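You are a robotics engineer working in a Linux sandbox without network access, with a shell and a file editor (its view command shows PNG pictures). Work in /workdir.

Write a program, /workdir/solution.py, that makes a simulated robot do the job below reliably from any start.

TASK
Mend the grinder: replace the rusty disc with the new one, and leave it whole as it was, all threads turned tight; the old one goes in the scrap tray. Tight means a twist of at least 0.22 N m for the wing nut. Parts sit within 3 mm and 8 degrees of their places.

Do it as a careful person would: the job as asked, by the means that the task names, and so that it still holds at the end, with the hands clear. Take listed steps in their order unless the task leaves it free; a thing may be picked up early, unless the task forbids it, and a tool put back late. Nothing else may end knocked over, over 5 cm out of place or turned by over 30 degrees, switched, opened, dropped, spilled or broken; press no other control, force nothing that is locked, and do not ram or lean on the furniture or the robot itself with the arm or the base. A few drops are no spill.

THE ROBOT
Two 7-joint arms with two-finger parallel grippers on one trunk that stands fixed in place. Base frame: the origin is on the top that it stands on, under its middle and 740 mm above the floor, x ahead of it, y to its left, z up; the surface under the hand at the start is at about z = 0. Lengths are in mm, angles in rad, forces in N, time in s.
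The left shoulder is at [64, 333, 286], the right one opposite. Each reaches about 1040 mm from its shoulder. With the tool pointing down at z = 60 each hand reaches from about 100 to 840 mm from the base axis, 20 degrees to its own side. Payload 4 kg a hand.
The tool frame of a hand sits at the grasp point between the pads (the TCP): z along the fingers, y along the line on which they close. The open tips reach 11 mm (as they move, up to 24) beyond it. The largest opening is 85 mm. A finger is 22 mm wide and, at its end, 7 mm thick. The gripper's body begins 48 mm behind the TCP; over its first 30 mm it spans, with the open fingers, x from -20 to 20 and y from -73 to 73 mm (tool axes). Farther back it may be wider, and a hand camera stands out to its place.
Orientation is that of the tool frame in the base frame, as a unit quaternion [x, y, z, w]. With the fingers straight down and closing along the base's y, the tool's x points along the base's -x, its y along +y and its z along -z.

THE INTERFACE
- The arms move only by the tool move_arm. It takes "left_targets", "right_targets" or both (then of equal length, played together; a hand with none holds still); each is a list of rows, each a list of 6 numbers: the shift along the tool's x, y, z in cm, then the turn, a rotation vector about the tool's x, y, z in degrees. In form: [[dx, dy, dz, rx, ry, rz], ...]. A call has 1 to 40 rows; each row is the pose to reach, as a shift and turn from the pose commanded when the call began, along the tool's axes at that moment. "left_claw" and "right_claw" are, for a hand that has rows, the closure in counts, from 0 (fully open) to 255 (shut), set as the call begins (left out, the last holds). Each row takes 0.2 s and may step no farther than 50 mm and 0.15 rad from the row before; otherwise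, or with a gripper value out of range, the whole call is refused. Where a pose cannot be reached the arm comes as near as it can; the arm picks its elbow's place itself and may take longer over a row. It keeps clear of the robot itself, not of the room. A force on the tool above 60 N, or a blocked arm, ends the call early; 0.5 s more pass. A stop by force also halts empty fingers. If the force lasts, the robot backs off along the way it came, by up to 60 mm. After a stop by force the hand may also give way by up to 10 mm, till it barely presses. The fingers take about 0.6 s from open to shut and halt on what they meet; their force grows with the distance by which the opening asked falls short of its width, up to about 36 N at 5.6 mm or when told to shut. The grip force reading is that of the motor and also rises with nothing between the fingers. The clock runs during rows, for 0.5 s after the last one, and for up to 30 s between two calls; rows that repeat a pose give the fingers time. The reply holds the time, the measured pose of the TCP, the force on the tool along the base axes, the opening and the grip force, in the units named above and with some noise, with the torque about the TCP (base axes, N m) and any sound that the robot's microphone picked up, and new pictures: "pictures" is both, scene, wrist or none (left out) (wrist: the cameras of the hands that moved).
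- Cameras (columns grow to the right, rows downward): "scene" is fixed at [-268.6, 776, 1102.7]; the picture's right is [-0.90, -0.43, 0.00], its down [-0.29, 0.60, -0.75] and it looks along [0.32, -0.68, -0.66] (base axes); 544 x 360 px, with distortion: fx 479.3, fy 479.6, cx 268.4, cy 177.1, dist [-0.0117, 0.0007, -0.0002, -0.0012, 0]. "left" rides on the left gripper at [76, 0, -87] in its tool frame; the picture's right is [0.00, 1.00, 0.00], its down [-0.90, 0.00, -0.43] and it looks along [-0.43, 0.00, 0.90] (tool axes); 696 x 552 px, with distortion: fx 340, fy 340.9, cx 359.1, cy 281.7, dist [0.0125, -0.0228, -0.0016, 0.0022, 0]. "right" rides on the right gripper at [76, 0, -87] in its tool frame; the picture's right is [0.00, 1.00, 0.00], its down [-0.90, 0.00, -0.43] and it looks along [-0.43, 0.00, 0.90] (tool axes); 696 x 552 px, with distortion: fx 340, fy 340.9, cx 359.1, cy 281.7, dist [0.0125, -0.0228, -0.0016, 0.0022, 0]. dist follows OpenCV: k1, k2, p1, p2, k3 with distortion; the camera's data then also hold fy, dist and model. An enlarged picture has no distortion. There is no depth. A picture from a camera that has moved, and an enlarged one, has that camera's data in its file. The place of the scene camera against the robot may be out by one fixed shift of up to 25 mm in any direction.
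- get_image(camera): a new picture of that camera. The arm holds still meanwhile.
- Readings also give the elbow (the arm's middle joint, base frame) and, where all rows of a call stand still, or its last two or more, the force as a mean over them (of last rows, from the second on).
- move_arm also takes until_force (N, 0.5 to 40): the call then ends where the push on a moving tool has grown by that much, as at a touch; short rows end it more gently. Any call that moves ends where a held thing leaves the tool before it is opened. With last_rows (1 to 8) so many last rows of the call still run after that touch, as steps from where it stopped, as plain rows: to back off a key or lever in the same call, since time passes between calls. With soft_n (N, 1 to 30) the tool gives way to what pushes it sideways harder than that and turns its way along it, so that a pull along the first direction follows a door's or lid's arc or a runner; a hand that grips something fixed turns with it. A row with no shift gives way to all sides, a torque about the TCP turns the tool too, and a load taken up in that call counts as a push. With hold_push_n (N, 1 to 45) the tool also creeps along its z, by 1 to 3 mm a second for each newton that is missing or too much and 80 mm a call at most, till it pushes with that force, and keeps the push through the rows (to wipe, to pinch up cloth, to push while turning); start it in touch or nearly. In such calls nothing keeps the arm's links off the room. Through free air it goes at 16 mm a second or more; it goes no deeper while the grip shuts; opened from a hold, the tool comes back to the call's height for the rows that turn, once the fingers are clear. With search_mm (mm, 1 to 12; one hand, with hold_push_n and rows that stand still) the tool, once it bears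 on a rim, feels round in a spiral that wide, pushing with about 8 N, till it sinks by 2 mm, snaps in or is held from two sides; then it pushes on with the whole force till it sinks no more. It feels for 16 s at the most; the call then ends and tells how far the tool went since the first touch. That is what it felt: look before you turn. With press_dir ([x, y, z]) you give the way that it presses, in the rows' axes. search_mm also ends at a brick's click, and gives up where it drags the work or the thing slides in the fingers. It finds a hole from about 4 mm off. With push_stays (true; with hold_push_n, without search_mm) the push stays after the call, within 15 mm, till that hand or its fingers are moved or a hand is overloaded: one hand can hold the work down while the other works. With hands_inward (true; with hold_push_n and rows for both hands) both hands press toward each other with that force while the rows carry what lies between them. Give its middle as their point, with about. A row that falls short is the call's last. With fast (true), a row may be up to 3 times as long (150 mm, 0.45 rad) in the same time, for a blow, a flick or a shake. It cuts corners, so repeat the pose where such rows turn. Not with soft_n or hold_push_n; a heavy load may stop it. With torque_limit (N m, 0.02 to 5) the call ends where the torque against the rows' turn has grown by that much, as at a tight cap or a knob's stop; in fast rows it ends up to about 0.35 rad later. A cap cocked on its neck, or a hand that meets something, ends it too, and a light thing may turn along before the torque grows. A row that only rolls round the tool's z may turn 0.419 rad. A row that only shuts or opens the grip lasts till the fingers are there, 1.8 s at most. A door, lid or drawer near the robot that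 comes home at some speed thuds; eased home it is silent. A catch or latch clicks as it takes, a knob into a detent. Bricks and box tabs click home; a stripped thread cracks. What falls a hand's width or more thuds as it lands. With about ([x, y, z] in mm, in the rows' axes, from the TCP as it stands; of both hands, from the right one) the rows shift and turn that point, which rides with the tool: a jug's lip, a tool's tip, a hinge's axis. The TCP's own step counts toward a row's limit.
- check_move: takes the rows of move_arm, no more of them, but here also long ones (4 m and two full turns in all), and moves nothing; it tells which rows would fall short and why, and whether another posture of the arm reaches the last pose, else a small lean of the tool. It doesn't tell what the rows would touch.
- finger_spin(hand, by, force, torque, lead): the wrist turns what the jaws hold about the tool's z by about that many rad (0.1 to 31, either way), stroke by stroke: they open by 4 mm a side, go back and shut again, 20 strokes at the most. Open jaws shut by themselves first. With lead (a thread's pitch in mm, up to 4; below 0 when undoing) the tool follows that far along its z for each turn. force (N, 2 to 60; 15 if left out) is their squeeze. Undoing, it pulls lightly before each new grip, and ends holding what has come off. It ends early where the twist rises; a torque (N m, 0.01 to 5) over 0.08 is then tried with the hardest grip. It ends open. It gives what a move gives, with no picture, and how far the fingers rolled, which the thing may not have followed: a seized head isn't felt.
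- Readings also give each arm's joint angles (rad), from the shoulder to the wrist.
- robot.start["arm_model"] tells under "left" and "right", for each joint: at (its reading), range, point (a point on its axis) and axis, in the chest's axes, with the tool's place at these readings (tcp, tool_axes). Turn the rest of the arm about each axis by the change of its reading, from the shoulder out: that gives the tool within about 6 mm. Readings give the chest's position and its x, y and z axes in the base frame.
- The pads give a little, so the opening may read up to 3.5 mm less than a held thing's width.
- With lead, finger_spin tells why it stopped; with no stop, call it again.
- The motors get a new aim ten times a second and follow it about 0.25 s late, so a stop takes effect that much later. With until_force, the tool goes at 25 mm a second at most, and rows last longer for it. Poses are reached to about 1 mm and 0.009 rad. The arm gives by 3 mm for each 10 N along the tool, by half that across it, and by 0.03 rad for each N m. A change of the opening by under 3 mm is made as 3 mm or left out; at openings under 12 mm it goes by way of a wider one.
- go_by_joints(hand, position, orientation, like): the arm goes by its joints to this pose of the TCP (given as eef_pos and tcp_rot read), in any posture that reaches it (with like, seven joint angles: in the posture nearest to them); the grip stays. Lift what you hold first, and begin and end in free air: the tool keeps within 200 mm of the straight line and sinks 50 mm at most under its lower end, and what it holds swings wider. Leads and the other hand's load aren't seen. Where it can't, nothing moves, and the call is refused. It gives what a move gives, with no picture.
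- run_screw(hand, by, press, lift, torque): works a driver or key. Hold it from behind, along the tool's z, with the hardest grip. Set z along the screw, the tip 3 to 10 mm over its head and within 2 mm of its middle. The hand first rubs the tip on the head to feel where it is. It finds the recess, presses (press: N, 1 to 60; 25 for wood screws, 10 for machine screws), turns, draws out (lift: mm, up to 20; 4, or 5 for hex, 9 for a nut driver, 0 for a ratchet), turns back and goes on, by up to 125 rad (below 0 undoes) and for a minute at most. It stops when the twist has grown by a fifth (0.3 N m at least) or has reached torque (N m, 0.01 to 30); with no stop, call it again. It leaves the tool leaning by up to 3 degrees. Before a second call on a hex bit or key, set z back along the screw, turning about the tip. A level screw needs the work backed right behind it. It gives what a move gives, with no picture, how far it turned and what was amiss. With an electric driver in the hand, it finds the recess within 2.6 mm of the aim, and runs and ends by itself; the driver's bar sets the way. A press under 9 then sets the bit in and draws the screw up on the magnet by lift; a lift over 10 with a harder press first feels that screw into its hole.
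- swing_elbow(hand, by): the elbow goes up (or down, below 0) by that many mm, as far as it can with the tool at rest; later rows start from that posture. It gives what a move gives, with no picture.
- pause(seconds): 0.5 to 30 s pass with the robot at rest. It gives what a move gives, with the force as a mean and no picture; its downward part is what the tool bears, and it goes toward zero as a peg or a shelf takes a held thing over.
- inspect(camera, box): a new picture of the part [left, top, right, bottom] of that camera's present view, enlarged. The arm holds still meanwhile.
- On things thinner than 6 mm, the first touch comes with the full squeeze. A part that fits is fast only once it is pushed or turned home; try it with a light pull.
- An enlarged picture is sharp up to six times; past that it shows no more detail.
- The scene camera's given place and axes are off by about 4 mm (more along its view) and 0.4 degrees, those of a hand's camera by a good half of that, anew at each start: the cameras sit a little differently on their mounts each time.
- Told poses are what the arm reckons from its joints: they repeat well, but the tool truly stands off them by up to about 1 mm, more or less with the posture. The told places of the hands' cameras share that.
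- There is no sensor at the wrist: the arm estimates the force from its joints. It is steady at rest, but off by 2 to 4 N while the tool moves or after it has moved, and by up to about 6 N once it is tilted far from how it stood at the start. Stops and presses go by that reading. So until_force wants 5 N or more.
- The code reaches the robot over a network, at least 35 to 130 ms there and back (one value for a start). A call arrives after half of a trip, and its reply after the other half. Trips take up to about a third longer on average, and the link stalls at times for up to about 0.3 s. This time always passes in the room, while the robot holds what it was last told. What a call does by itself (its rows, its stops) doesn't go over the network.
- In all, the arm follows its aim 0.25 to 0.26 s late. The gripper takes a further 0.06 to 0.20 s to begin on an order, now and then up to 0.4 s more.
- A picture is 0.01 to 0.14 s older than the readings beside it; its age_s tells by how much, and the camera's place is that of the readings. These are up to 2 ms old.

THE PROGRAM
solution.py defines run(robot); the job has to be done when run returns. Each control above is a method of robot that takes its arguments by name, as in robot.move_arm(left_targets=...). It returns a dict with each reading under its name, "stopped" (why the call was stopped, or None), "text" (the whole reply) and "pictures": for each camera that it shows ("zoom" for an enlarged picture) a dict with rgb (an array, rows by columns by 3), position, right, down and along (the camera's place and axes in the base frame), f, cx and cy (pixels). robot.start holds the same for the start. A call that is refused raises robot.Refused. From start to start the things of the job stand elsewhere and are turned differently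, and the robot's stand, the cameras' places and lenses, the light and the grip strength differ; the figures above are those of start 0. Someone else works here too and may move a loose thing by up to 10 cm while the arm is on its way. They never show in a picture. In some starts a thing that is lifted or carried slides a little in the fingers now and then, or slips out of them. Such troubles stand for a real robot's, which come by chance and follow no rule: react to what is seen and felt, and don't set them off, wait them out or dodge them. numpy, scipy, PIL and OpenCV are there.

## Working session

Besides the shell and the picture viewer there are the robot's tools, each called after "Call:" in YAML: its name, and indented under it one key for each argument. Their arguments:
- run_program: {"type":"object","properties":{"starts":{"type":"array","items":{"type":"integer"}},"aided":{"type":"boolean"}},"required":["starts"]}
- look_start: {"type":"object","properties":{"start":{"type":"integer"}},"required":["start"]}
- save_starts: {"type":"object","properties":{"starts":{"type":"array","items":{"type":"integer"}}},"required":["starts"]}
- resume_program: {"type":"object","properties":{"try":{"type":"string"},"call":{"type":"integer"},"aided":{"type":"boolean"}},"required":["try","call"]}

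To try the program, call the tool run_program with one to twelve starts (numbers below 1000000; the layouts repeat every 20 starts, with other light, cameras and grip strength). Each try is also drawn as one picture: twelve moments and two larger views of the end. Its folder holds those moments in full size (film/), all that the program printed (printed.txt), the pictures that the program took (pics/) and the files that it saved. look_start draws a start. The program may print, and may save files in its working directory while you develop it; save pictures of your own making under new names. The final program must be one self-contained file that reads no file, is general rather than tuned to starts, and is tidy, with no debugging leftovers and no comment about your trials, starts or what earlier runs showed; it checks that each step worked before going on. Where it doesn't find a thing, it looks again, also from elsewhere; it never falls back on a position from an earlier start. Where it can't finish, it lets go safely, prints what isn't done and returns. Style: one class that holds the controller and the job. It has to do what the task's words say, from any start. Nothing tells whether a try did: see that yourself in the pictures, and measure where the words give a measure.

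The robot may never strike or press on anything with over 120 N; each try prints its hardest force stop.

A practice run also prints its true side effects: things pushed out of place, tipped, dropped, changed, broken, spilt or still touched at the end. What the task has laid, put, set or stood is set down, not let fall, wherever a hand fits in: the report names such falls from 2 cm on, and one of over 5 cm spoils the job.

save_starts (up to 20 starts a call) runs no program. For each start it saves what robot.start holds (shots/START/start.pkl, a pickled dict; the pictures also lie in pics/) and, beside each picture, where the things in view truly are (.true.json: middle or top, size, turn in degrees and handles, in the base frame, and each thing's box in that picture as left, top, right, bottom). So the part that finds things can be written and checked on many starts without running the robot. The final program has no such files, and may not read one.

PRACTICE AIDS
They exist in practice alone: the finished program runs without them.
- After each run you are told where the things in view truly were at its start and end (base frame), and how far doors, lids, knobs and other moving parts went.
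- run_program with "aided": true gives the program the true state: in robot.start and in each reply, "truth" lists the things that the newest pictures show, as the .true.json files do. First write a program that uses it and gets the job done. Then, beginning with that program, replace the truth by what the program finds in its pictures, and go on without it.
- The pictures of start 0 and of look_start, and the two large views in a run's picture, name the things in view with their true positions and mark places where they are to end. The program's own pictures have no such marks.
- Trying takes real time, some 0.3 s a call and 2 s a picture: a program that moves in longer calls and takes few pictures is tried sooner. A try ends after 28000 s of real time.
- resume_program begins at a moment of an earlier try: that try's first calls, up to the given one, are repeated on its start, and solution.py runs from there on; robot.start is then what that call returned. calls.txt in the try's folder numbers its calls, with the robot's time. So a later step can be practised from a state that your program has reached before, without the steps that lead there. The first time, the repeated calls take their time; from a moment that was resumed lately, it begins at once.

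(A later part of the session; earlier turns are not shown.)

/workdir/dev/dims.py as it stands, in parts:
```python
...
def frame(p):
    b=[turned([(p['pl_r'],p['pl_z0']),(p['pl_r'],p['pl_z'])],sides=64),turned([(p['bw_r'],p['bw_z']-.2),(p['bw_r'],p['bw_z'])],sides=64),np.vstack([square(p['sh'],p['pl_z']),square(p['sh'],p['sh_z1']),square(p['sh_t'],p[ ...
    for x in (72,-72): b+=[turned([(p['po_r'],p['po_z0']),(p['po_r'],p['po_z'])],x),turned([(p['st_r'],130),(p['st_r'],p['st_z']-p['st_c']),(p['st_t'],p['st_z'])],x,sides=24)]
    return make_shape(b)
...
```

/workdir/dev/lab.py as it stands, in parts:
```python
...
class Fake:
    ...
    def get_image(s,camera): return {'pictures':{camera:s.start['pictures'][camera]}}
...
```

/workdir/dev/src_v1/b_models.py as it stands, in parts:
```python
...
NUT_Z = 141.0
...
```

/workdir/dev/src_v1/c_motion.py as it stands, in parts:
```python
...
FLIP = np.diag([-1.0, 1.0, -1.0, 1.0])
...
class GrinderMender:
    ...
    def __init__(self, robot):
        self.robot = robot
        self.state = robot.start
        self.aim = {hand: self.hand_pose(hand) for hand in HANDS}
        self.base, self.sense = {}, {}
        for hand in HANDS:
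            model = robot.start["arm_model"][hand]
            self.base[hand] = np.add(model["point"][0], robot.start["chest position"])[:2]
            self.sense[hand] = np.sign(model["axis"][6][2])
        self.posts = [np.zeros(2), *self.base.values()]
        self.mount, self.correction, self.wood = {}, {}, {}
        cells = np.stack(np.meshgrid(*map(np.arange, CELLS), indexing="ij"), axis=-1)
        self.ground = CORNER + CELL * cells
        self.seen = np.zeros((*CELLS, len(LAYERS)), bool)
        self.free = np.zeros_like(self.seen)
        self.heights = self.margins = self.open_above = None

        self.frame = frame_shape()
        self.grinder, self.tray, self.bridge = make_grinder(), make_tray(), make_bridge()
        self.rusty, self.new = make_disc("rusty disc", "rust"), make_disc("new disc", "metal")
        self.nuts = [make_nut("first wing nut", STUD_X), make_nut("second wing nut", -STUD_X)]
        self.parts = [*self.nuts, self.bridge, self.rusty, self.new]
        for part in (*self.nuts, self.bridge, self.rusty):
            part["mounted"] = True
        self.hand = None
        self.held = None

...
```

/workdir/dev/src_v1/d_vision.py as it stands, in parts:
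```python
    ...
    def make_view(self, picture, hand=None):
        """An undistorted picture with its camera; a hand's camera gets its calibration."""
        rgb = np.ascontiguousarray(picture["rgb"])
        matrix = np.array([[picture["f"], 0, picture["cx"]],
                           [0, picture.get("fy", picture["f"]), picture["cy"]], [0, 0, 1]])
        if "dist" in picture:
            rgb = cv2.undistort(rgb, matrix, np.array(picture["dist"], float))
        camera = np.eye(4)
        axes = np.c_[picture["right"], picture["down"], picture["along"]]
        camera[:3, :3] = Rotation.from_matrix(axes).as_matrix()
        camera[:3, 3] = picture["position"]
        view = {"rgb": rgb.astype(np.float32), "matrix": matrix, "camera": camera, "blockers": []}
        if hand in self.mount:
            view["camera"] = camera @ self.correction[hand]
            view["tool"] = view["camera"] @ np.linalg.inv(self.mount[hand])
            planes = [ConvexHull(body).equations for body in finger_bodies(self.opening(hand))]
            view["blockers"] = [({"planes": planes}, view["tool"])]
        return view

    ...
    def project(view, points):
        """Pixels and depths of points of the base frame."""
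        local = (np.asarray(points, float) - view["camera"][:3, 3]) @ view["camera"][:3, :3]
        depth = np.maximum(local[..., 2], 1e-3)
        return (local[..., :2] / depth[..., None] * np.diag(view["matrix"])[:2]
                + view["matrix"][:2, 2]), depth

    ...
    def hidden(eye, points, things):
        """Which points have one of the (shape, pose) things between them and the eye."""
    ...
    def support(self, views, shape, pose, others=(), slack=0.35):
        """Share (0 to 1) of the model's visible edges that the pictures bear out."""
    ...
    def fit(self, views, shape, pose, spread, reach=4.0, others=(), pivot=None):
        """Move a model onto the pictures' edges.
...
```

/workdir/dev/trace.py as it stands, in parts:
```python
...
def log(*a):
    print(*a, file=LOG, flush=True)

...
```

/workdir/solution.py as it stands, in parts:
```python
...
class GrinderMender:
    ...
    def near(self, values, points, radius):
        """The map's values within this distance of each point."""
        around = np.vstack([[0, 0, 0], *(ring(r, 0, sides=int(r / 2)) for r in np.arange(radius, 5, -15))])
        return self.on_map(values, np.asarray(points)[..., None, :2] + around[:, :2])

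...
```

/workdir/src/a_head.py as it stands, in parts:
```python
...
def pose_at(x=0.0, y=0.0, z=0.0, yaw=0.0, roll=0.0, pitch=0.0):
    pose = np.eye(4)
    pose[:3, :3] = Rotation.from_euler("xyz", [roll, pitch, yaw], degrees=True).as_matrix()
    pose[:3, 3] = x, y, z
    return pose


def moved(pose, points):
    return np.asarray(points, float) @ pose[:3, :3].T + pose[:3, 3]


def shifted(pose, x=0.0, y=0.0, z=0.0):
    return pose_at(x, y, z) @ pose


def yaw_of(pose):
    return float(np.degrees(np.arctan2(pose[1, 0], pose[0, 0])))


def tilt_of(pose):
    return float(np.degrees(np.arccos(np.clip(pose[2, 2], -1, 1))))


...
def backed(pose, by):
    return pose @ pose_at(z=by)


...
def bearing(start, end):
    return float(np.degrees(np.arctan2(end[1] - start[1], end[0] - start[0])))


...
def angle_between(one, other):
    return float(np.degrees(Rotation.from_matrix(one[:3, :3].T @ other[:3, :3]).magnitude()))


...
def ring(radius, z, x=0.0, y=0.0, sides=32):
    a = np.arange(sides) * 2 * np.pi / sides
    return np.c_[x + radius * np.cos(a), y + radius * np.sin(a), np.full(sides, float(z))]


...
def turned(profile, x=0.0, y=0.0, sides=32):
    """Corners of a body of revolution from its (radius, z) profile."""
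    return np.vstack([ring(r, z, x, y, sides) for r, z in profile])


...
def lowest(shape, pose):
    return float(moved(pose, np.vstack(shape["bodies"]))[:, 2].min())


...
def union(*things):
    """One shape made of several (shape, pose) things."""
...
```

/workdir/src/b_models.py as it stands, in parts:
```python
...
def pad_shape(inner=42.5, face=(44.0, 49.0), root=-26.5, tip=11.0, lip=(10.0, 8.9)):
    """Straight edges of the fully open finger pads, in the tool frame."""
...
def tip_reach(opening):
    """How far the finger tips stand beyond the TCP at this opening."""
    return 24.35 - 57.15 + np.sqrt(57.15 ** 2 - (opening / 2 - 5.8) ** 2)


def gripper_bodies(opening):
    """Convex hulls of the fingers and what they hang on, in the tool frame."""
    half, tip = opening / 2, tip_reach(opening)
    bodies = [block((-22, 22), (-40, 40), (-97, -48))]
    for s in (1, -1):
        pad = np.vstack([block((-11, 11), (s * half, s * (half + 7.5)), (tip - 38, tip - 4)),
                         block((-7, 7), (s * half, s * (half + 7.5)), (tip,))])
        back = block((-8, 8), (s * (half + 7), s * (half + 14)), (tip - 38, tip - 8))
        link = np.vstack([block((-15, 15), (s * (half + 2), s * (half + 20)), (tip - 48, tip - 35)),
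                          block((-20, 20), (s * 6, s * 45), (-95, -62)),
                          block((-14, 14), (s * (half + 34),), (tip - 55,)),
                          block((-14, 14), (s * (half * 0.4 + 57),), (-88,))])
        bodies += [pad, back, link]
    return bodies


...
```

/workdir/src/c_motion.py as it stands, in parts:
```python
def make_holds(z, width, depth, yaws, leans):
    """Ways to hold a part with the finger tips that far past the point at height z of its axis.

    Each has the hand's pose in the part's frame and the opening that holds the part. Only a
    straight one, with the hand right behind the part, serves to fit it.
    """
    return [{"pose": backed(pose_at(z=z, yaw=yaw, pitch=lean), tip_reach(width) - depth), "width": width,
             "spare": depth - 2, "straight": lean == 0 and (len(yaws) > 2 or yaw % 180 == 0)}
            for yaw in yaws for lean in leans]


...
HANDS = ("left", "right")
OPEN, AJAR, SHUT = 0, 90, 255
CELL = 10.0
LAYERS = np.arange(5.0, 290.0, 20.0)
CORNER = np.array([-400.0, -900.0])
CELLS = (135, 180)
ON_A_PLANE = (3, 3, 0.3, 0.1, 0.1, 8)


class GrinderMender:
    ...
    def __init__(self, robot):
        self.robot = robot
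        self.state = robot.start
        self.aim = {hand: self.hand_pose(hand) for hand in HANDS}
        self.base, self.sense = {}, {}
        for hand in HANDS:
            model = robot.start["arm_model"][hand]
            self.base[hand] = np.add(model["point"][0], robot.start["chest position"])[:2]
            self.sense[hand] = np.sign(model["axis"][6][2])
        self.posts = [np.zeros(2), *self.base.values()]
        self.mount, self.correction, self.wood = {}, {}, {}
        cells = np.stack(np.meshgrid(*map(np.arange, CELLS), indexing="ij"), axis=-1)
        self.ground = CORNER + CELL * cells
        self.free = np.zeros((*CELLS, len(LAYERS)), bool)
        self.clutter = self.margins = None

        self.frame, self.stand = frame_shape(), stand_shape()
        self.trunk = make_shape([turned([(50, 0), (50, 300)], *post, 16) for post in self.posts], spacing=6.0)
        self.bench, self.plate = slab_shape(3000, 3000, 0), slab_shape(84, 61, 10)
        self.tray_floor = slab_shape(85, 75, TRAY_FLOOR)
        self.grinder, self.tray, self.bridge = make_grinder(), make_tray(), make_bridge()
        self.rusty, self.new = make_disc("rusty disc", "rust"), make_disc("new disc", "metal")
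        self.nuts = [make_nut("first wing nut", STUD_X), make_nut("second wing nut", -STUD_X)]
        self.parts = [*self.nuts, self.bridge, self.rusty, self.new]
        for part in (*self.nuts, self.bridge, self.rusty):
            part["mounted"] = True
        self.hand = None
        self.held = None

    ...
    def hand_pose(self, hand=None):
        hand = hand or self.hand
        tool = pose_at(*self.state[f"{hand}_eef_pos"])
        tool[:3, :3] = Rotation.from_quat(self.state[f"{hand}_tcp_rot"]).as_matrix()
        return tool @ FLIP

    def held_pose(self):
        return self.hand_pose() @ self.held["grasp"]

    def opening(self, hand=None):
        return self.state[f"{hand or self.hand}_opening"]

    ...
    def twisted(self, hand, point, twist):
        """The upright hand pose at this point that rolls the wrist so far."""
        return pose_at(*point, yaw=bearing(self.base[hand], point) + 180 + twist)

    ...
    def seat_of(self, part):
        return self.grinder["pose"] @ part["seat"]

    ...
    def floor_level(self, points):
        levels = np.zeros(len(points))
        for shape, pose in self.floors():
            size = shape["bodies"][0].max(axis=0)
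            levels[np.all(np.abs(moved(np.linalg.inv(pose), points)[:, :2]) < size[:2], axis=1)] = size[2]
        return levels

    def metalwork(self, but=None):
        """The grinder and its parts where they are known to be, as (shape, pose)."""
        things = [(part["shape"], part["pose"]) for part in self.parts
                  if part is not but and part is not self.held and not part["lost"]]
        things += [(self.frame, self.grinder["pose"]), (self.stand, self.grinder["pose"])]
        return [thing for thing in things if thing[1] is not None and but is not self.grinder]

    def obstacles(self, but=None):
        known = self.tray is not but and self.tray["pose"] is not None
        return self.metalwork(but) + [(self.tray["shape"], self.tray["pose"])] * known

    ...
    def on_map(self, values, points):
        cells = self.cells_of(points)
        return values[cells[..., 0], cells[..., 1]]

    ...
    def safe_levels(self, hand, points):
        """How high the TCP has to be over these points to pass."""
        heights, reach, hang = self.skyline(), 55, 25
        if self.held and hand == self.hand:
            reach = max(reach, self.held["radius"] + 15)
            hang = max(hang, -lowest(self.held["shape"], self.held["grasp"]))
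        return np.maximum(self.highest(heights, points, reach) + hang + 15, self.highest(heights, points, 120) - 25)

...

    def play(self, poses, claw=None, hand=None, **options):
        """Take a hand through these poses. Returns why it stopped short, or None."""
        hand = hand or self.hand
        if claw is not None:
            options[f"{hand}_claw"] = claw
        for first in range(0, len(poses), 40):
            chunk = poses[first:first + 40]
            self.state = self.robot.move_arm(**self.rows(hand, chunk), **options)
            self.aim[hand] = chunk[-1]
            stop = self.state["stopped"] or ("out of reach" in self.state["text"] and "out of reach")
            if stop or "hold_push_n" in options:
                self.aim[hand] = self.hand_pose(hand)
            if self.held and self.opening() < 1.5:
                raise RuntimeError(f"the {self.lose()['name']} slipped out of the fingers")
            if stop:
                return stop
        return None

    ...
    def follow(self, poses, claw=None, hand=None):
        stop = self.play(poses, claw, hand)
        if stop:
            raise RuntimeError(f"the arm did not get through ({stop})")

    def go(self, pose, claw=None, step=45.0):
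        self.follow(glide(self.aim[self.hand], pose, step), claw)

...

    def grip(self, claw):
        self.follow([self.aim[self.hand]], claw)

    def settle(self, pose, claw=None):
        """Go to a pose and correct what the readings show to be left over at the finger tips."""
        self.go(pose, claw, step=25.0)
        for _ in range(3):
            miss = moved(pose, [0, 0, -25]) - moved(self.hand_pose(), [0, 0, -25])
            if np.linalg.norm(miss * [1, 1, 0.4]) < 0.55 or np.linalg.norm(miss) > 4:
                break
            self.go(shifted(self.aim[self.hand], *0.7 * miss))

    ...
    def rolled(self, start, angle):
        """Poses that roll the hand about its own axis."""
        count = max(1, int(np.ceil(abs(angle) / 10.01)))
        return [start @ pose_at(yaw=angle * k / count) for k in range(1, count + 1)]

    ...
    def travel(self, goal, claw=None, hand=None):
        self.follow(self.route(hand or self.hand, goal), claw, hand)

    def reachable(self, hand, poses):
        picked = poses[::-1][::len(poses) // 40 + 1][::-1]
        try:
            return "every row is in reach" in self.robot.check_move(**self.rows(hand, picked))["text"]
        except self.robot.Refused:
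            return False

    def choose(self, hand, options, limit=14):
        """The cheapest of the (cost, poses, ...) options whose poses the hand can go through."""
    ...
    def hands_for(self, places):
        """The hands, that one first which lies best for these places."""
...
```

```bash
cd /workdir && python3 - <<'E'
p='src/c_motion.py'; s=open(p).read()
s=s.replace('''    return [{"pose": backed(pose_at(z=z, yaw=yaw, pitch=lean), tip_reach(width) - depth), "width": width,
             "spare": depth - 2, "straight": lean == 0 and (len(yaws) > 2 or yaw % 180 == 0)}
            for yaw in yaws for lean in leans]''','''    return [{"pose": backed(pose_at(z=z, yaw=yaw, pitch=lean), tip_reach(width) - depth), "point": (0, 0, z),
             "width": width, "straight": lean == 0 and 0 in yaws} for yaw in yaws for lean in leans]''')
s=s.replace('''        self.free = np.zeros((*CELLS, len(LAYERS)), bool)
        self.clutter = self.margins = None
''','''        self.seen = np.zeros((*CELLS, len(LAYERS)), bool)
        self.free = np.zeros_like(self.seen)
        self.clutter = self.covered = self.margins = None
''')
s=s.replace('''ON_A_PLANE = (3, 3, 0.3, 0.1, 0.1, 8)
''','''ON_A_PLANE = (3, 3, 0.3, 0.1, 0.1, 8)
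ANYHOW = (3, 3, 3, 6, 6, 8)
''')
s=s.replace('''    def grip(self, claw):
        self.follow([self.aim[self.hand]], claw)
''','''    def grip(self, opening):
        self.follow([self.aim[self.hand]], opening)
''')
s=s.replace('OPEN, AJAR, SHUT = 0, 90, 255','OPEN, AJAR, SHUT = 85, 55, 0')
s=s.replace('''        if claw is not None:
            options[f"{hand}_claw"] = claw''','''        if opening is not None:
            options[f"{hand}_claw"] = round(255 * (1 - opening / OPEN))''')
s=s.replace('claw=None','opening=None').replace('poses, claw, hand','poses, opening, hand').replace('step), claw)','step), opening)').replace('pose, claw, step','pose, opening, step').replace('goal), claw, hand','goal), opening, hand')
open(p,'w').write(s)
p='src/d_vision.py'; s=open(p).read()
s=s.replace('finger_bodies','gripper_bodies')
open(p,'w').write(s)
E
grep -n "claw" src/c_motion.py; grep -n "def calibrate" src/*.py
cat > src/e_find.py <<'E'
    def calibrate(self, hand):
        """Find how a hand's camera really sits from the picture of its open finger pads."""
        if self.opening(hand) < OPEN - 1:
            self.follow([self.aim[hand]], OPEN, hand)
        view = self.make_view(self.robot.get_image(camera=hand)["pictures"][hand])
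        told = np.linalg.inv(self.hand_pose(hand) @ FLIP) @ view["camera"]
        view["camera"] = told
        pads = self.fit([view], pad_shape(), np.eye(4), (2, 2, 2, 0.25, 0.25, 0.25), 6, pivot=told[:3, 3])
        if self.support([view], pad_shape(), pads) < 0.6:
            pads = np.eye(4)
        self.mount[hand] = np.linalg.inv(pads) @ told
        self.correction[hand] = np.linalg.inv(told) @ self.mount[hand]

    def carried(self):
        """The thing in the hand as a list of (shape, pose)."""
        return [(self.held["shape"], self.held_pose())] if self.held else []

    def picture(self, picture, camera):
        """A view in which the working hand's load hides what lies behind it."""
        view = self.make_view(picture, camera)
        if camera == self.hand:
            view["blockers"] += self.carried()
        return view

    def look(self, camera=None):
        """A whole picture, sorted by colour; what it shows of the bench goes into the map."""
        camera = camera or self.hand
        view = self.picture(self.robot.get_image(camera=camera)["pictures"][camera], camera)
        self.sort_colours(view, camera)
        if camera in HANDS:
            self.carve(view)
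        return view

    def close_up(self, points):
        """An enlarged picture of these points from the working hand."""
        whole = self.robot.start["pictures"][self.hand]
        lens = {"camera": self.hand_pose() @ FLIP @ self.mount[self.hand],
                "matrix": np.array([[whole["f"], 0, whole["cx"]], [0, whole["f"], whole["cy"]]])}
        pixels, size = self.project(lens, points)[0], np.array(whole["rgb"].shape[1::-1])
        low, high = np.clip(pixels.min(axis=0) - 12, 0, size), np.clip(pixels.max(axis=0) + 12, 0, size)
        extent = size * np.clip(np.max((high - low) / size), 1 / 6, 1)
        low = np.clip((low + high - extent) / 2, 0, size - extent)
        reply = self.robot.inspect(camera=self.hand, box=[int(edge) for edge in (*low, *low + extent)])
        return self.picture(reply["pictures"]["zoom"], self.hand)

    def sort_colours(self, view, camera):
        """Tell wood, metal, rust and red apart by their tint against the bench's own."""
        logs = np.log(cv2.GaussianBlur(view["rgb"], (0, 0), 0.8) + 4)
        tints = np.stack([logs[..., 0] - logs[..., 1], logs[..., 1] - logs[..., 2], logs.mean(axis=2)])
        like_wood = (np.abs(tints[0] - 0.3) < 0.2) & (np.abs(tints[1] - 0.5) < 0.2) & (tints[2] > 3.7)
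        if like_wood.sum() > self.wood.get(camera, (0,))[0]:
            self.wood[camera] = like_wood.sum(), np.median(tints[:, like_wood], axis=1)
        wood_tint = self.wood[camera][1] if camera in self.wood else np.array([0.28, 0.42, 4.6])
        red, yellow, light = tints - wood_tint[:, None, None]
        colours = {"wood": (np.abs(red) < 0.09) & (yellow > -0.11) & (yellow < 0.25) & (light > -1.1),
                   "metal": (red < -0.15) & (yellow < -0.24) & (light > -1.2),
                   "rust": (red > 0.15) & (red < 0.55) & (yellow < 0.02) & (yellow > -0.4),
                   "red": red > 0.6}
        colours["plain"] = ~colours["metal"] & ~colours["rust"]
        colours["not red"] = ~colours["red"]
        for name, mask in (("bench", colours["wood"]), ("low", ~colours["metal"] & (light > -1.1))):
            colours[name] = ndimage.binary_erosion(ndimage.binary_opening(mask, iterations=6), iterations=2)
        view["colours"], view["clear"] = colours, self.clear_of(view, view["blockers"])

    def clear_of(self, view, things):
        """The pixels that show none of these (shape, pose) things."""
        height, width = view["rgb"].shape[:2]
        rows, columns = np.mgrid[3:height:6, 3:width:6]
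        rays = np.c_[columns.ravel(), rows.ravel(), np.ones(rows.size)] @ np.linalg.inv(view["matrix"]).T
        covered = self.hidden(view["camera"][:3, 3], moved(view["camera"], 2000 * rays), things)
        covered = ndimage.binary_dilation(covered.reshape(rows.shape)).astype(np.uint8)
        return cv2.resize(covered, (width, height), interpolation=cv2.INTER_NEAREST) == 0

    def shows(self, view, colour, points):
        """Which points the picture shows in this colour, and which it shows at all."""
        image = view["colours"][colour]
        pixels = np.round(self.project(view, points)[0]).astype(int)
        inside = np.all((pixels >= 0) & (pixels < image.shape[::-1]), axis=-1)
        pixels[~inside] = 0
        inside &= view["clear"][pixels[..., 1], pixels[..., 0]]
        return image[pixels[..., 1], pixels[..., 0]] & inside, inside

    # ------------------------------------------------------------ the map of the bench

    def carve(self, view):
        """Space is free wherever a picture shows bench behind it or, higher up, floor or tray."""
        for layer, z in enumerate(LAYERS):
            bare, inside = self.shows(view, "bench" if z < 90 else "low",
                                      np.dstack([self.ground, np.full(CELLS, z)]))
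            self.seen[..., layer] |= inside
            self.free[..., layer] |= bare
        self.draw_map()

    def draw_map(self):
        """How high the unknown things stand, where nothing hangs over the bench, how far its edges are."""
        known = [(post, 120) for post in self.posts]
        known += [(thing["pose"][:2, 3], thing["radius"] + 20) for thing in (self.grinder, self.tray, *self.parts)
                  if thing["pose"] is not None and not thing["lost"]]
        self.clutter = np.where(self.free.any(axis=2), LAYERS[self.free.argmax(axis=2)] - LAYERS[0], 1000.0)
        for point, radius in known:
            self.clutter[np.linalg.norm(self.ground - point, axis=2) < radius] = 0
        self.covered = ~self.free[..., 0] | np.any(self.seen & ~self.free, axis=2)
        bench = np.zeros(CELLS, np.uint8)
        bare = np.argwhere(ndimage.binary_opening(self.free[..., 0], iterations=2))
        if len(bare):
            cv2.fillConvexPoly(bench, cv2.convexHull(bare[:, ::-1].astype(np.int32)), 1)
        self.margins = CELL * ndimage.distance_transform_edt(bench)

    # ------------------------------------------------------------ finding things

    def spot(self, view, part, near=None, besides=()):
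        """Where a whole picture shows this thing lying on a floor: (quality, pose)."""
        def match(colour, points):
            right, shown = self.shows(view, colour, places[:, None] + points)
            return right.sum(axis=1) / np.maximum(shown.sum(axis=1), 0.7 * len(points))

        others = self.obstacles(part)
        view = {**view, "clear": view["clear"] & self.clear_of(view, self.metalwork(part))}
        step = np.clip(part["radius"] / 8, 3, 7)
        low, high = CORNER, CORNER + CELL * np.array(CELLS)
        if near is not None:
            low, high = near[:2, 3] - 150, near[:2, 3] + 150
        places = np.stack(np.meshgrid(np.arange(low[0], high[0], step), np.arange(low[1], high[1], step),
                                      [0.0]), axis=-1).reshape(-1, 3)
        places = places[self.on_map(self.margins, places) > 0]
        for point, distance in [(post, 55) for post in self.posts] + [(pose[:2, 3], 20) for pose in besides]:
            places = places[np.linalg.norm(places[:, :2] - point, axis=1) > distance]
        if part["seat"] is not None:
            places[:, 2] = self.floor_level(places)
        (colour, inner), (around, outer) = part["marks"]
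        core = inner[np.argsort(np.linalg.norm(inner[:, :2], axis=1))[:8]]
        places = places[np.max([match(colour, moved(pose_at(yaw=yaw), core)) for yaw in (0, 60, 120)], axis=0) > 0.24]
        turns = [(pose_at(yaw=yaw), rest) for rest in part["rests"]
                 for yaw in range(0, 360 if tilt_of(rest) else 180, 10 if part["period"] == 180 else 360)]
        scores = np.array([match(colour, moved(turn @ rest, inner)) * match(around, moved(turn, outer))
                           for turn, rest in turns])
        best = 0.0, None
        for _ in range(8):
            if not scores.size or scores.max() < max(0.35, best[0]):
                break
            row, index = np.unravel_index(scores.argmax(), scores.shape)
            guess = turns[row][0] @ turns[row][1]
            pose = self.fit([view], part["shape"], shifted(guess, *places[index]),
                            (8, 8, 0.3, 0.1, 0.1, 8), 1.5 * step, others)
            quality = scores.max() * self.support([view], part["shape"], pose, others, 0.8)
            if quality > best[0]:
                best = quality, pose
            alike = [min(angle_between(guess, turn @ rest @ pose_at(yaw=yaw)) for yaw in (0, 180)) < 35
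                     for turn, rest in turns]
            scores[np.ix_(alike, np.linalg.norm(places - places[index], axis=1) < part["radius"] / 2)] = 0
        return best

    def best_turn(self, view, part, pose, others=()):
        """The pose turned about its axis so that it matches the picture best."""
        turns = [pose @ pose_at(yaw=yaw) for yaw in np.arange(0, part["period"], 6)]
        return max(turns, key=lambda turn: self.support([view], part["shape"], turn, others, 0.7))

    def note_pose(self, part, pose):
        """Keep a thing's pose; of those that look the same, the one nearest to the last."""
        alike = [pose @ pose_at(yaw=yaw) for yaw in range(0, 360, part["period"])]
        part["pose"] = min(alike, key=lambda other: angle_between(other, part["pose"]))

    def sight(self, part):
        """Look for a loose thing near where it was and measure it closely."""
        quality, pose = self.spot(self.look(), part, part["pose"])
        if quality < 0.15:
            return False
        shape, others = part["shape"], self.obstacles(part)
        view = self.close_up(moved(pose, shape["points"]))
        middle = moved(pose, part["marks"][0][1]).mean(axis=0)
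        place = pose_at(*middle[:2], lowest(shape, pose), yaw_of(pose))
        guesses = [pose] + [place @ pose_at(yaw=yaw) @ rest for rest in part["rests"] for yaw in (0, 180)]
        pose = max((self.fit([view], shape, guess, ON_A_PLANE, 4, others) for guess in guesses),
                   key=lambda fitted: self.support([view], shape, fitted, others))
        if part["period"] == 90:
            pose = self.fit([view], shape, self.best_turn(view, part, pose, others), ON_A_PLANE, 2, others)
        if self.support([view], shape, pose, others, 0.5) < 0.45:
            return False
        self.note_pose(part, pose)
        return True

    def assembly(self):
        """The grinder's frame with the disc and bridge that are on it now, in its own frame."""
        return union((self.frame, np.eye(4)), *[(part["shape"], part["seat"]) for part in self.parts
                                                if part["mounted"] and part["kind"] != "nut"])

    def place_grinder(self, pose):
        """Keep the grinder's pose, and with it those of the parts on it."""
        self.grinder["pose"] = pose_at(*pose[:2, 3], 0, yaw_of(pose))
        for part in self.parts:
            if part["mounted"] and part["kind"] == "nut" and part["pose"] is not None:
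                part["pose"] = pose_at(*self.seat_of(part)[:2, 3], part["pose"][2, 3], yaw_of(part["pose"]))
            elif part["mounted"]:
                part["pose"] = self.seat_of(part)

    def sight_grinder(self, focus, radius):
        """Measure the grinder anew, as the working hand sees it round this pose."""
        shape = self.assembly()
        others = [(nut["shape"], nut["pose"]) for nut in self.nuts if nut["mounted"]]
        view = self.close_up(moved(focus, turned([(radius, -10), (radius, 25)], sides=12)))
        pose = self.fit([view], shape, self.grinder["pose"], (1.5, 1.5, 0.3, 0.05, 0.05, 0.4), 4, others,
                        pivot=focus[:3, 3])
        if self.support([view], shape, pose, others, 0.5) < 0.4:
            raise RuntimeError("the grinder does not look as it should")
        self.place_grinder(pose)
        return view

    def sight_nut(self, nut):
        """Measure how high a nut sits on its stud and how it is turned."""
        view = self.sight_grinder(self.seat_of(nut), 45)
        others = [(self.assembly(), self.grinder["pose"])]
        pose = self.fit([view], nut["shape"], self.best_turn(view, nut, nut["pose"], others),
                        (0.3, 0.3, 3, 0.2, 0.2, 6), 3, others)
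        if self.support([view], nut["shape"], pose, others, 0.5) < 0.45:
            raise RuntimeError(f"the {nut['name']} is not on its stud")
        nut["pose"] = pose_at(*self.seat_of(nut)[:2, 3], max(NUT_Z, pose[2, 3]), yaw_of(pose))

    def check_grasp(self, spread=(3, 0.5, 3, 1, 8, 8), reach=6):
        """Measure how the held part lies in the fingers; it may have slid or swung there."""
        part = self.held
        view = self.close_up(moved(self.held_pose(), part["shape"]["points"]))
        view["camera"], view["blockers"] = FLIP @ self.mount[self.hand], [(view["blockers"][0][0], FLIP)]
        pivot = pose_at(z=-tip_reach(self.opening()) + 8)
        best = 0.0, None
        for drop, swing in [(0, 0), (6, 0)] + [(2, s * angle) for angle in range(20, 101, 20) for s in (1, -1)]:
            guess = shifted(pivot @ pose_at(pitch=swing) @ np.linalg.inv(pivot) @ part["grasp"], z=-drop)
            grasp = self.fit([view], part["shape"], guess, spread, reach, pivot=pivot[:3, 3])
            best = max(best, (self.support([view], part["shape"], grasp, slack=0.5), grasp), key=lambda one: one[0])
            if best[0] > 0.75:
                break
        if best[0] < 0.4:
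            raise RuntimeError(f"the {part['name']} does not lie well in the fingers")
        part["grasp"] = best[1]

    def survey(self):
        """Find the grinder, the new disc and the tray, and map the room round them."""
        for hand in HANDS:
            self.calibrate(hand)
        views = [self.look(hand) for hand in HANDS]
        for hand in HANDS:
            side = np.sign(self.twist(hand))
            for twist in (50 * side, -70 * side):
                poses = self.rolled(self.aim[hand], twist - self.twist(hand))
                if self.reachable(hand, poses):
                    self.follow(poses, hand=hand)
                    views.append(self.look(hand))
        for thing in (self.grinder, self.new, self.tray):
            quality, pose = self.best_spot(views, thing)
            if quality > 0.33:
                thing["pose"] = pose
            else:
                self.search(thing)
                views.append(self.look())
            if thing is self.grinder:
                pose = self.fit(views, thing["shape"], thing["pose"], (4, 4, 0.3, 0.05, 0.05, 3), 8)
                self.place_grinder(max(pose, pose @ pose_at(yaw=180), key=lambda way: self.support(
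                    views, self.stand, way, [(thing["shape"], way)], 1.0)))
        self.draw_map()
        self.hand = None
        self.hand = self.hands_for([thing["pose"][:2, 3] for thing in (self.grinder, self.new, self.tray)])[0]

    def best_spot(self, views, thing, besides=()):
        return max([(0.0, None)] + [self.spot(view, thing, besides=besides) for view in views],
                   key=lambda found: found[0])

    def stand_at(self, point, poses):
        """Take a hand to the cheapest that it reaches of the (cost, pose) that poses(hand) gives."""
        for hand in self.hands_for([point]):
            option = self.choose(hand, [(cost, [pose]) for cost, pose in poses(hand)], limit=8)
            if option:
                self.hand = hand
                self.travel(option[1][0], None if self.held else OPEN)
                return True
        return False

    def eye_on(self, thing, pose):
        """Bring a hand's camera to where it sees a thing at this pose, past whatever stands near."""
        points = moved(pose, thing["shape"]["points"][::25])

        def poses(hand):
            for back in (0, 60, 120):
                for yaw in range(0, 360, 30):
                    place = moved(pose_at(*pose[:3, 3], yaw), [-back, 0, 0])
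                    level = max(place[2] + 90 + thing["radius"], self.safe_levels(hand, place[None])[0])
                    stand = pose_at(*place[:2], level, yaw)
                    eye = (stand @ FLIP @ self.mount[hand])[:3, 3]
                    blind = self.hidden(eye, points, self.obstacles(thing) + [(self.trunk, np.eye(4))]).mean()
                    yield 400 * blind + 0.2 * back + 0.3 * level, stand

        return self.stand_at(pose[:2, 3], poses)

    def outlooks(self, centre):
        """Sets of pictures of the bench from more and more places, the first from near this point."""
        points = self.ground[self.margins > 150]
        points = points[(points[:, 0] > 150) & (np.linalg.norm(points, axis=1) < 750)]
        for post in self.posts:
            points = points[np.linalg.norm(points - post, axis=1) > 240]
        for count in range(6):
            if not len(points):
                break
            point = points[np.linalg.norm(points - centre, axis=1).argmin()]
            points = points[np.linalg.norm(points - point, axis=1) > 200]
            yield [self.look() for twist in (-120, 0, 120) if self.stand_at(
                point, lambda hand: [(0.0, self.twisted(hand, (*point, 380), twist))])]
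            if count == 0 and self.grinder["pose"] is not None:
                for place in moved(self.grinder["pose"], ring(130, 215, sides=8)):
                    pose = pose_at(*place, bearing(place, self.grinder["pose"][:3, 3]))
                    if self.stand_at(place[:2], lambda hand: [(abs(yaw), pose @ pose_at(yaw=yaw)) for yaw in (0, -30, 30)]):
                        yield [self.look()]

    def search(self, thing):
        """Look all over the bench for a thing, and go close to whatever looks like it."""
        last, thing["lost"], ruled_out = thing["pose"], True, []
        hints = [last if last is not None else self.spot(self.look("scene"), thing)[1], self.grinder["pose"]]
        for views in self.outlooks(next((hint[:2, 3] for hint in hints if hint is not None), (300, 0))):
            for _ in range(3):
                quality, pose = self.best_spot(views, thing, ruled_out)
                if quality < 0.2:
                    break
                thing["pose"] = pose
                if self.eye_on(thing, pose) and self.sight(thing):
                    thing["lost"] = False
                    return self.draw_map()
                thing["pose"] = last
                ruled_out.append(pose)
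        raise RuntimeError(f"could not find the {thing['name']}")

E
python3 - <<'E'
p='/workdir/src/d_vision.py'; s=open(p).read()
print(s[-400:])
E
```

```text
232:            options[f"{hand}_claw"] = round(255 * (1 - opening / OPEN))
src/e_find.py:1:    def calibrate(self, hand):
        weights = 0.3 * seen["weights"] / sigma ** 2
                    normal_matrix += slope.T @ (slope * (weights * belief.sum(axis=1))[:, None])
                    pull += slope.T @ (weights * np.sum(belief * miss, axis=1))
                step += np.linalg.solve(normal_matrix, pull)
            change += step
            pose = changed(change)
            reach *= 0.65
        return pose
```

```bash
cd /workdir && ls src dev && wc -l src/*.py && cat src/a_head.py src/b_models.py
```

```text
dev:
base.py
build.sh
col.py
col2.py
det.py
det2.py
dims.json
dims.py
ik.py
lab.py
map.py
ov.py
pads.py
pads2.py
r1.py
scenes0.png
scenes1.png
slides.py
src_v1
t.png
t1.py
t2.png
t2.py
t3.py
tile.py
trace.py
wrists0.png
wrists1.png

src:
a_head.py
b_models.py
c_motion.py
d_vision.py
e_find.py
f_job.py
  172 src/a_head.py
  105 src/b_models.py
  378 src/c_motion.py
  144 src/d_vision.py
  327 src/e_find.py
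  419 src/f_job.py
 1545 total
"""Mend the hand grinder: swap its rusty disc for the new one and build it up again.

Lengths are in mm and angles in degrees. A pose is a 4 x 4 matrix in the base frame.
A part's frame lies in the middle of its foot, with z up and x along its length.
A hand's frame lies at the TCP, with z toward the wrist and x the way that its camera looks.
"""
import functools

import cv2
import numpy as np
from scipy import ndimage
from scipy.spatial import ConvexHull
from scipy.spatial.transform import Rotation


# ---------------------------------------------------------------- geometry

def pose_at(x=0.0, y=0.0, z=0.0, yaw=0.0, roll=0.0, pitch=0.0):
    pose = np.eye(4)
    pose[:3, :3] = Rotation.from_euler("xyz", [roll, pitch, yaw], degrees=True).as_matrix()
    pose[:3, 3] = x, y, z
    return pose


def moved(pose, points):
    return np.asarray(points, float) @ pose[:3, :3].T + pose[:3, 3]


def shifted(pose, x=0.0, y=0.0, z=0.0):
    return pose_at(x, y, z) @ pose


def yaw_of(pose):
    return float(np.degrees(np.arctan2(pose[1, 0], pose[0, 0])))


def tilt_of(pose):
    return float(np.degrees(np.arccos(np.clip(pose[2, 2], -1, 1))))


def wrapped(angle, period=360.0):
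    return (angle + period / 2) % period - period / 2


def levelled(pose):
    """The upright pose at the same place and heading."""
    return pose_at(*pose[:3, 3], yaw_of(pose))


def backed(pose, by):
    return pose @ pose_at(z=by)


def swung(pose, centre, angle):
    """The pose turned about the upright through this point."""
    return pose_at(*centre[:2], yaw=angle) @ shifted(pose, -centre[0], -centre[1])


def bearing(start, end):
    return float(np.degrees(np.arctan2(end[1] - start[1], end[0] - start[0])))


def apart(one, other):
    """Level distance between two poses."""
    return float(np.linalg.norm(one[:2, 3] - other[:2, 3]))


def angle_between(one, other):
    return float(np.degrees(Rotation.from_matrix(one[:3, :3].T @ other[:3, :3]).magnitude()))


def glide(start, end, step=45.0):
    """Poses along the straight way from start to end, spaced as the arm's rows need them."""
    turn = Rotation.from_matrix(start[:3, :3].T @ end[:3, :3]).as_rotvec()
    shift = end[:3, 3] - start[:3, 3]
    count = int(max(1, np.ceil(np.linalg.norm(shift) / step), np.ceil(np.linalg.norm(turn) / 0.14)))
    poses = []
    for share in np.arange(1, count + 1) / count:
        pose = shifted(start, *shift * share)
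        pose[:3, :3] = start[:3, :3] @ Rotation.from_rotvec(turn * share).as_matrix()
        poses.append(pose)
    return poses


def ring(radius, z, x=0.0, y=0.0, sides=32):
    a = np.arange(sides) * 2 * np.pi / sides
    return np.c_[x + radius * np.cos(a), y + radius * np.sin(a), np.full(sides, float(z))]


def square(side, z):
    return np.array([[1, 1, 0], [-1, 1, 0], [-1, -1, 0], [1, -1, 0]]) * side / 2 + [0, 0, z]


def turned(profile, x=0.0, y=0.0, sides=32):
    """Corners of a body of revolution from its (radius, z) profile."""
    return np.vstack([ring(r, z, x, y, sides) for r, z in profile])


def block(xs, ys, zs):
    return np.array([[x, y, z] for x in xs for y in ys for z in zs], float)


def make_shape(bodies, loops=(), lines=(), spacing=1.5):
    """Edge model of a part: convex bodies, rims of holes on upward faces and plain lines."""
    edges, planes = [], []
    for corners in bodies:
        hull = ConvexHull(corners)
        planes.append(np.unique(np.round(hull.equations, 6), axis=0))
        normals = hull.equations[:, :3]
        for face, neighbours in enumerate(hull.neighbors):
            for k, other in enumerate(neighbours):
                if other > face and normals[face] @ normals[other] < 0.9999:
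                    a, b = corners[np.delete(hull.simplices[face], k)]
                    edges.append((a, b, normals[face], normals[other],
                                  normals[face] @ normals[other] < 0.8, 1.0))
    up = np.array([0.0, 0.0, 1.0])
    for loop in loops:
        edges += [(a, b, up, up, True, 2.0) for a, b in zip(loop, np.roll(loop, -1, axis=0))]
    edges += [(np.array(a, float), np.array(b, float), 0 * up, 0 * up, True, 1.0) for a, b in lines]
    samples = []
    for a, b, one, other, sharp, weight in edges:
        length = np.linalg.norm(b - a)
        count = max(1, round(length / spacing))
        for k in range(count):
            samples.append([*(a + (b - a) * (k + 0.5) / count), *(b - a) / length, *one, *other,
                            sharp, weight * length / count])
    samples = np.array(samples)
    return {"bodies": list(bodies), "planes": planes, "points": samples[:, :3],
            "tangents": samples[:, 3:6], "one": samples[:, 6:9], "other": samples[:, 9:12],
            "sharp": samples[:, 12] > 0, "weights": samples[:, 13]}


def lowest(shape, pose):
    return float(moved(pose, np.vstack(shape["bodies"]))[:, 2].min())


def grounded(shape, pose):
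    """The pose raised or lowered till the shape just rests on the bench."""
    return shifted(pose, z=-lowest(shape, pose))


def gap_between(shape, pose, things, enough=30.0):
    """Least distance from a shape to the (shape, pose) things; below 0 where they overlap."""
    least = enough
    for other, place in things:
        relative = np.linalg.inv(place) @ pose
        for edges, solid, motion in ((shape, other, relative), (other, shape, np.linalg.inv(relative))):
            points = moved(motion, edges["points"])
            for body, planes in zip(solid["bodies"], solid["planes"]):
                margin = max(least, 0)
                near = np.all((points > body.min(axis=0) - margin) & (points < body.max(axis=0) + margin), axis=1)
                if near.any():
                    least = min(least, (points[near] @ planes[:, :3].T + planes[:, 3]).max(axis=1).min())
    return float(least)


def union(*things):
    """One shape made of several (shape, pose) things."""
    whole = {key: [] for key in things[0][0]}
    for shape, pose in things:
        turn = pose[:3, :3].T
        whole["bodies"] += [moved(pose, body) for body in shape["bodies"]]
        whole["planes"] += [planes @ np.linalg.inv(pose) for planes in shape["planes"]]
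        whole["points"].append(moved(pose, shape["points"]))
        for key in ("tangents", "one", "other"):
            whole[key].append(shape[key] @ turn)
        for key in ("sharp", "weights"):
            whole[key].append(shape[key])
    return {key: value if key in ("bodies", "planes") else np.concatenate(value)
            for key, value in whole.items()}


# ---------------------------------------------------------------- the parts

STUD_X = 72.0
STUD_TOP = 151.0
SHAFT_TOP = 122.2
DISC_Z = 100.0
BRIDGE_Z = 130.0
NUT_Z = 141.0
PITCH = 1.25
NUT_WIDTH = 16.3
NUT_GRIP = 26.0
TRAY_FLOOR = 4.0
FLIP = np.diag([-1.0, 1.0, -1.0, 1.0])


def nut_shape():
    wing = [(6.2, 3.0), (8.5, 1.0), (18.9, 10.5), (20.9, 13.9), (20.2, 19.4), (18.2, 21.5),
            (11.0, 20.5), (6.2, 10.0)]
    wings = [np.array([[s * x, y, z] for x, z in wing for y in (-1.8, 1.8)]) for s in (1, -1)]
    return make_shape([turned([(8.4, 0), (7.9, 10.1)])] + wings, [ring(4.4, 10.1)], spacing=1.0)


def bridge_shape():
    bar = block((-86, 86), (-12, 12), (0, 11))
    boss = turned([(11.5, 11), (10, 22)])
    stem = turned([(3.9, 22), (3.9, 36)], sides=16)
    handle = np.vstack([block((-16, 16), (-1.5, 1.5), (35.7, 44.3)),
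                        block((-14.3, 14.3), (-3.2, 3.2), (35.7, 44.3)),
                        block((-14.3, 14.3), (-1.5, 1.5), (34, 46))])
    return make_shape([bar, boss, stem, handle], [ring(4.8, 11, s * STUD_X) for s in (1, -1)])


def disc_shape():
    plate = turned([(47.5, 0.5), (47.5, 7.5), (15, 13.4)], sides=64)
    return make_shape([plate, turned([(15, 13.4), (15, 28)], sides=48)], [square(12.9, 28)])


def frame_shape():
    """The grinder without its disc, bridge and nuts."""
    bodies = [turned([(48, 93), (48, DISC_Z)], sides=64), turned([(53, 93.2), (53, 93.4)], sides=64),
              np.vstack([square(11.8, DISC_Z), square(11.8, 119.2), square(8.5, SHAFT_TOP)])]
    for x in (STUD_X, -STUD_X):
        bodies.append(turned([(11, 80.5), (11, BRIDGE_Z)], x))
        bodies.append(turned([(3.9, BRIDGE_Z), (3.9, STUD_TOP - 1.4), (3, STUD_TOP)], x, sides=24))
    return make_shape(bodies)


def stand_shape():
    """What carries the grinder's frame: the column, with the funnel on one side and the leg on the other."""
    funnel = moved(pose_at(z=49, roll=-90), turned([(18, 25), (36, 83)]))
    return make_shape([turned([(28, 10), (28, 85)]), turned([(53, 85), (53, 93)]), funnel,
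                       block((-STUD_X, STUD_X), (-10, 10), (81, 92)), block((-14, 14), (-103, -25), (38, 60)),
                       block((-27, 27), (-113, -103), (20, 79))], spacing=3.0)


def slab_shape(x, y, top):
    return make_shape([block((-x, x), (-y, y), (top - 10, top))], spacing=x / 25)


def tray_shape():
    walls = [block((s * 82, s * 85), (-70, 70), (0, 40)) for s in (1, -1)]
    walls += [block((-80, 80), (s * 72, s * 75), (0, 40)) for s in (1, -1)]
    return make_shape(walls, spacing=4.0)


def pad_shape(inner=42.5, face=(44.0, 49.0), root=-26.5, tip=11.0, lip=(10.0, 8.9)):
    """Straight edges of the fully open finger pads, in the tool frame."""
    lines = []
    for s in (1, -1):
        lines += [((11, s * face[0], root + 1), (11, s * face[0], tip - 6)),
                  ((11, s * face[1], root + 1), (11, s * face[1], tip - 6)),
                  ((11, s * (face[0] + 0.7), root), (11, s * (face[1] - 0.7), root)),
                  ((-11, s * inner, root + 4), (-11, s * inner, tip - 7)),
                  ((-5, s * inner, tip), (5, s * inner, tip)),
                  ((lip[0], s * (inner + 1.5), lip[1]), (lip[0], s * (face[1] - 0.7), lip[1]))]
    return make_shape([], lines=lines, spacing=0.8)


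def tip_reach(opening):
    """How far the finger tips stand beyond the TCP at this opening."""
    return 24.35 - 57.15 + np.sqrt(57.15 ** 2 - (opening / 2 - 5.8) ** 2)


def gripper_bodies(opening):
    """Convex hulls of the fingers and what they hang on, in the tool frame."""
    half, tip = opening / 2, tip_reach(opening)
    bodies = [block((-22, 22), (-40, 40), (-97, -48))]
    for s in (1, -1):
        pad = np.vstack([block((-11, 11), (s * half, s * (half + 7.5)), (tip - 38, tip - 4)),
                         block((-7, 7), (s * half, s * (half + 7.5)), (tip,))])
        back = block((-8, 8), (s * (half + 7), s * (half + 14)), (tip - 38, tip - 8))
        link = np.vstack([block((-15, 15), (s * (half + 2), s * (half + 20)), (tip - 48, tip - 35)),
                          block((-20, 20), (s * 6, s * 45), (-95, -62)),
                          block((-14, 14), (s * (half + 34),), (tip - 55,)),
                          block((-14, 14), (s * (half * 0.4 + 57),), (-88,))])
        bodies += [pad, back, link]
    return bodies


@functools.cache
def hand_shape(opening):
    """The gripper with its camera and the wrist, in the hand's frame."""
    bodies = [turned([(41, -97), (48, -350)], sides=12), block((-57, -35), (-18, 18), (-122, -84)),
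              block((35, 95), (-14, 14), (-120, -83)), block((35, 78), (-45, 45), (-168, -130))]
    return make_shape([moved(FLIP, body) for body in bodies + gripper_bodies(opening)], spacing=6.0)
```

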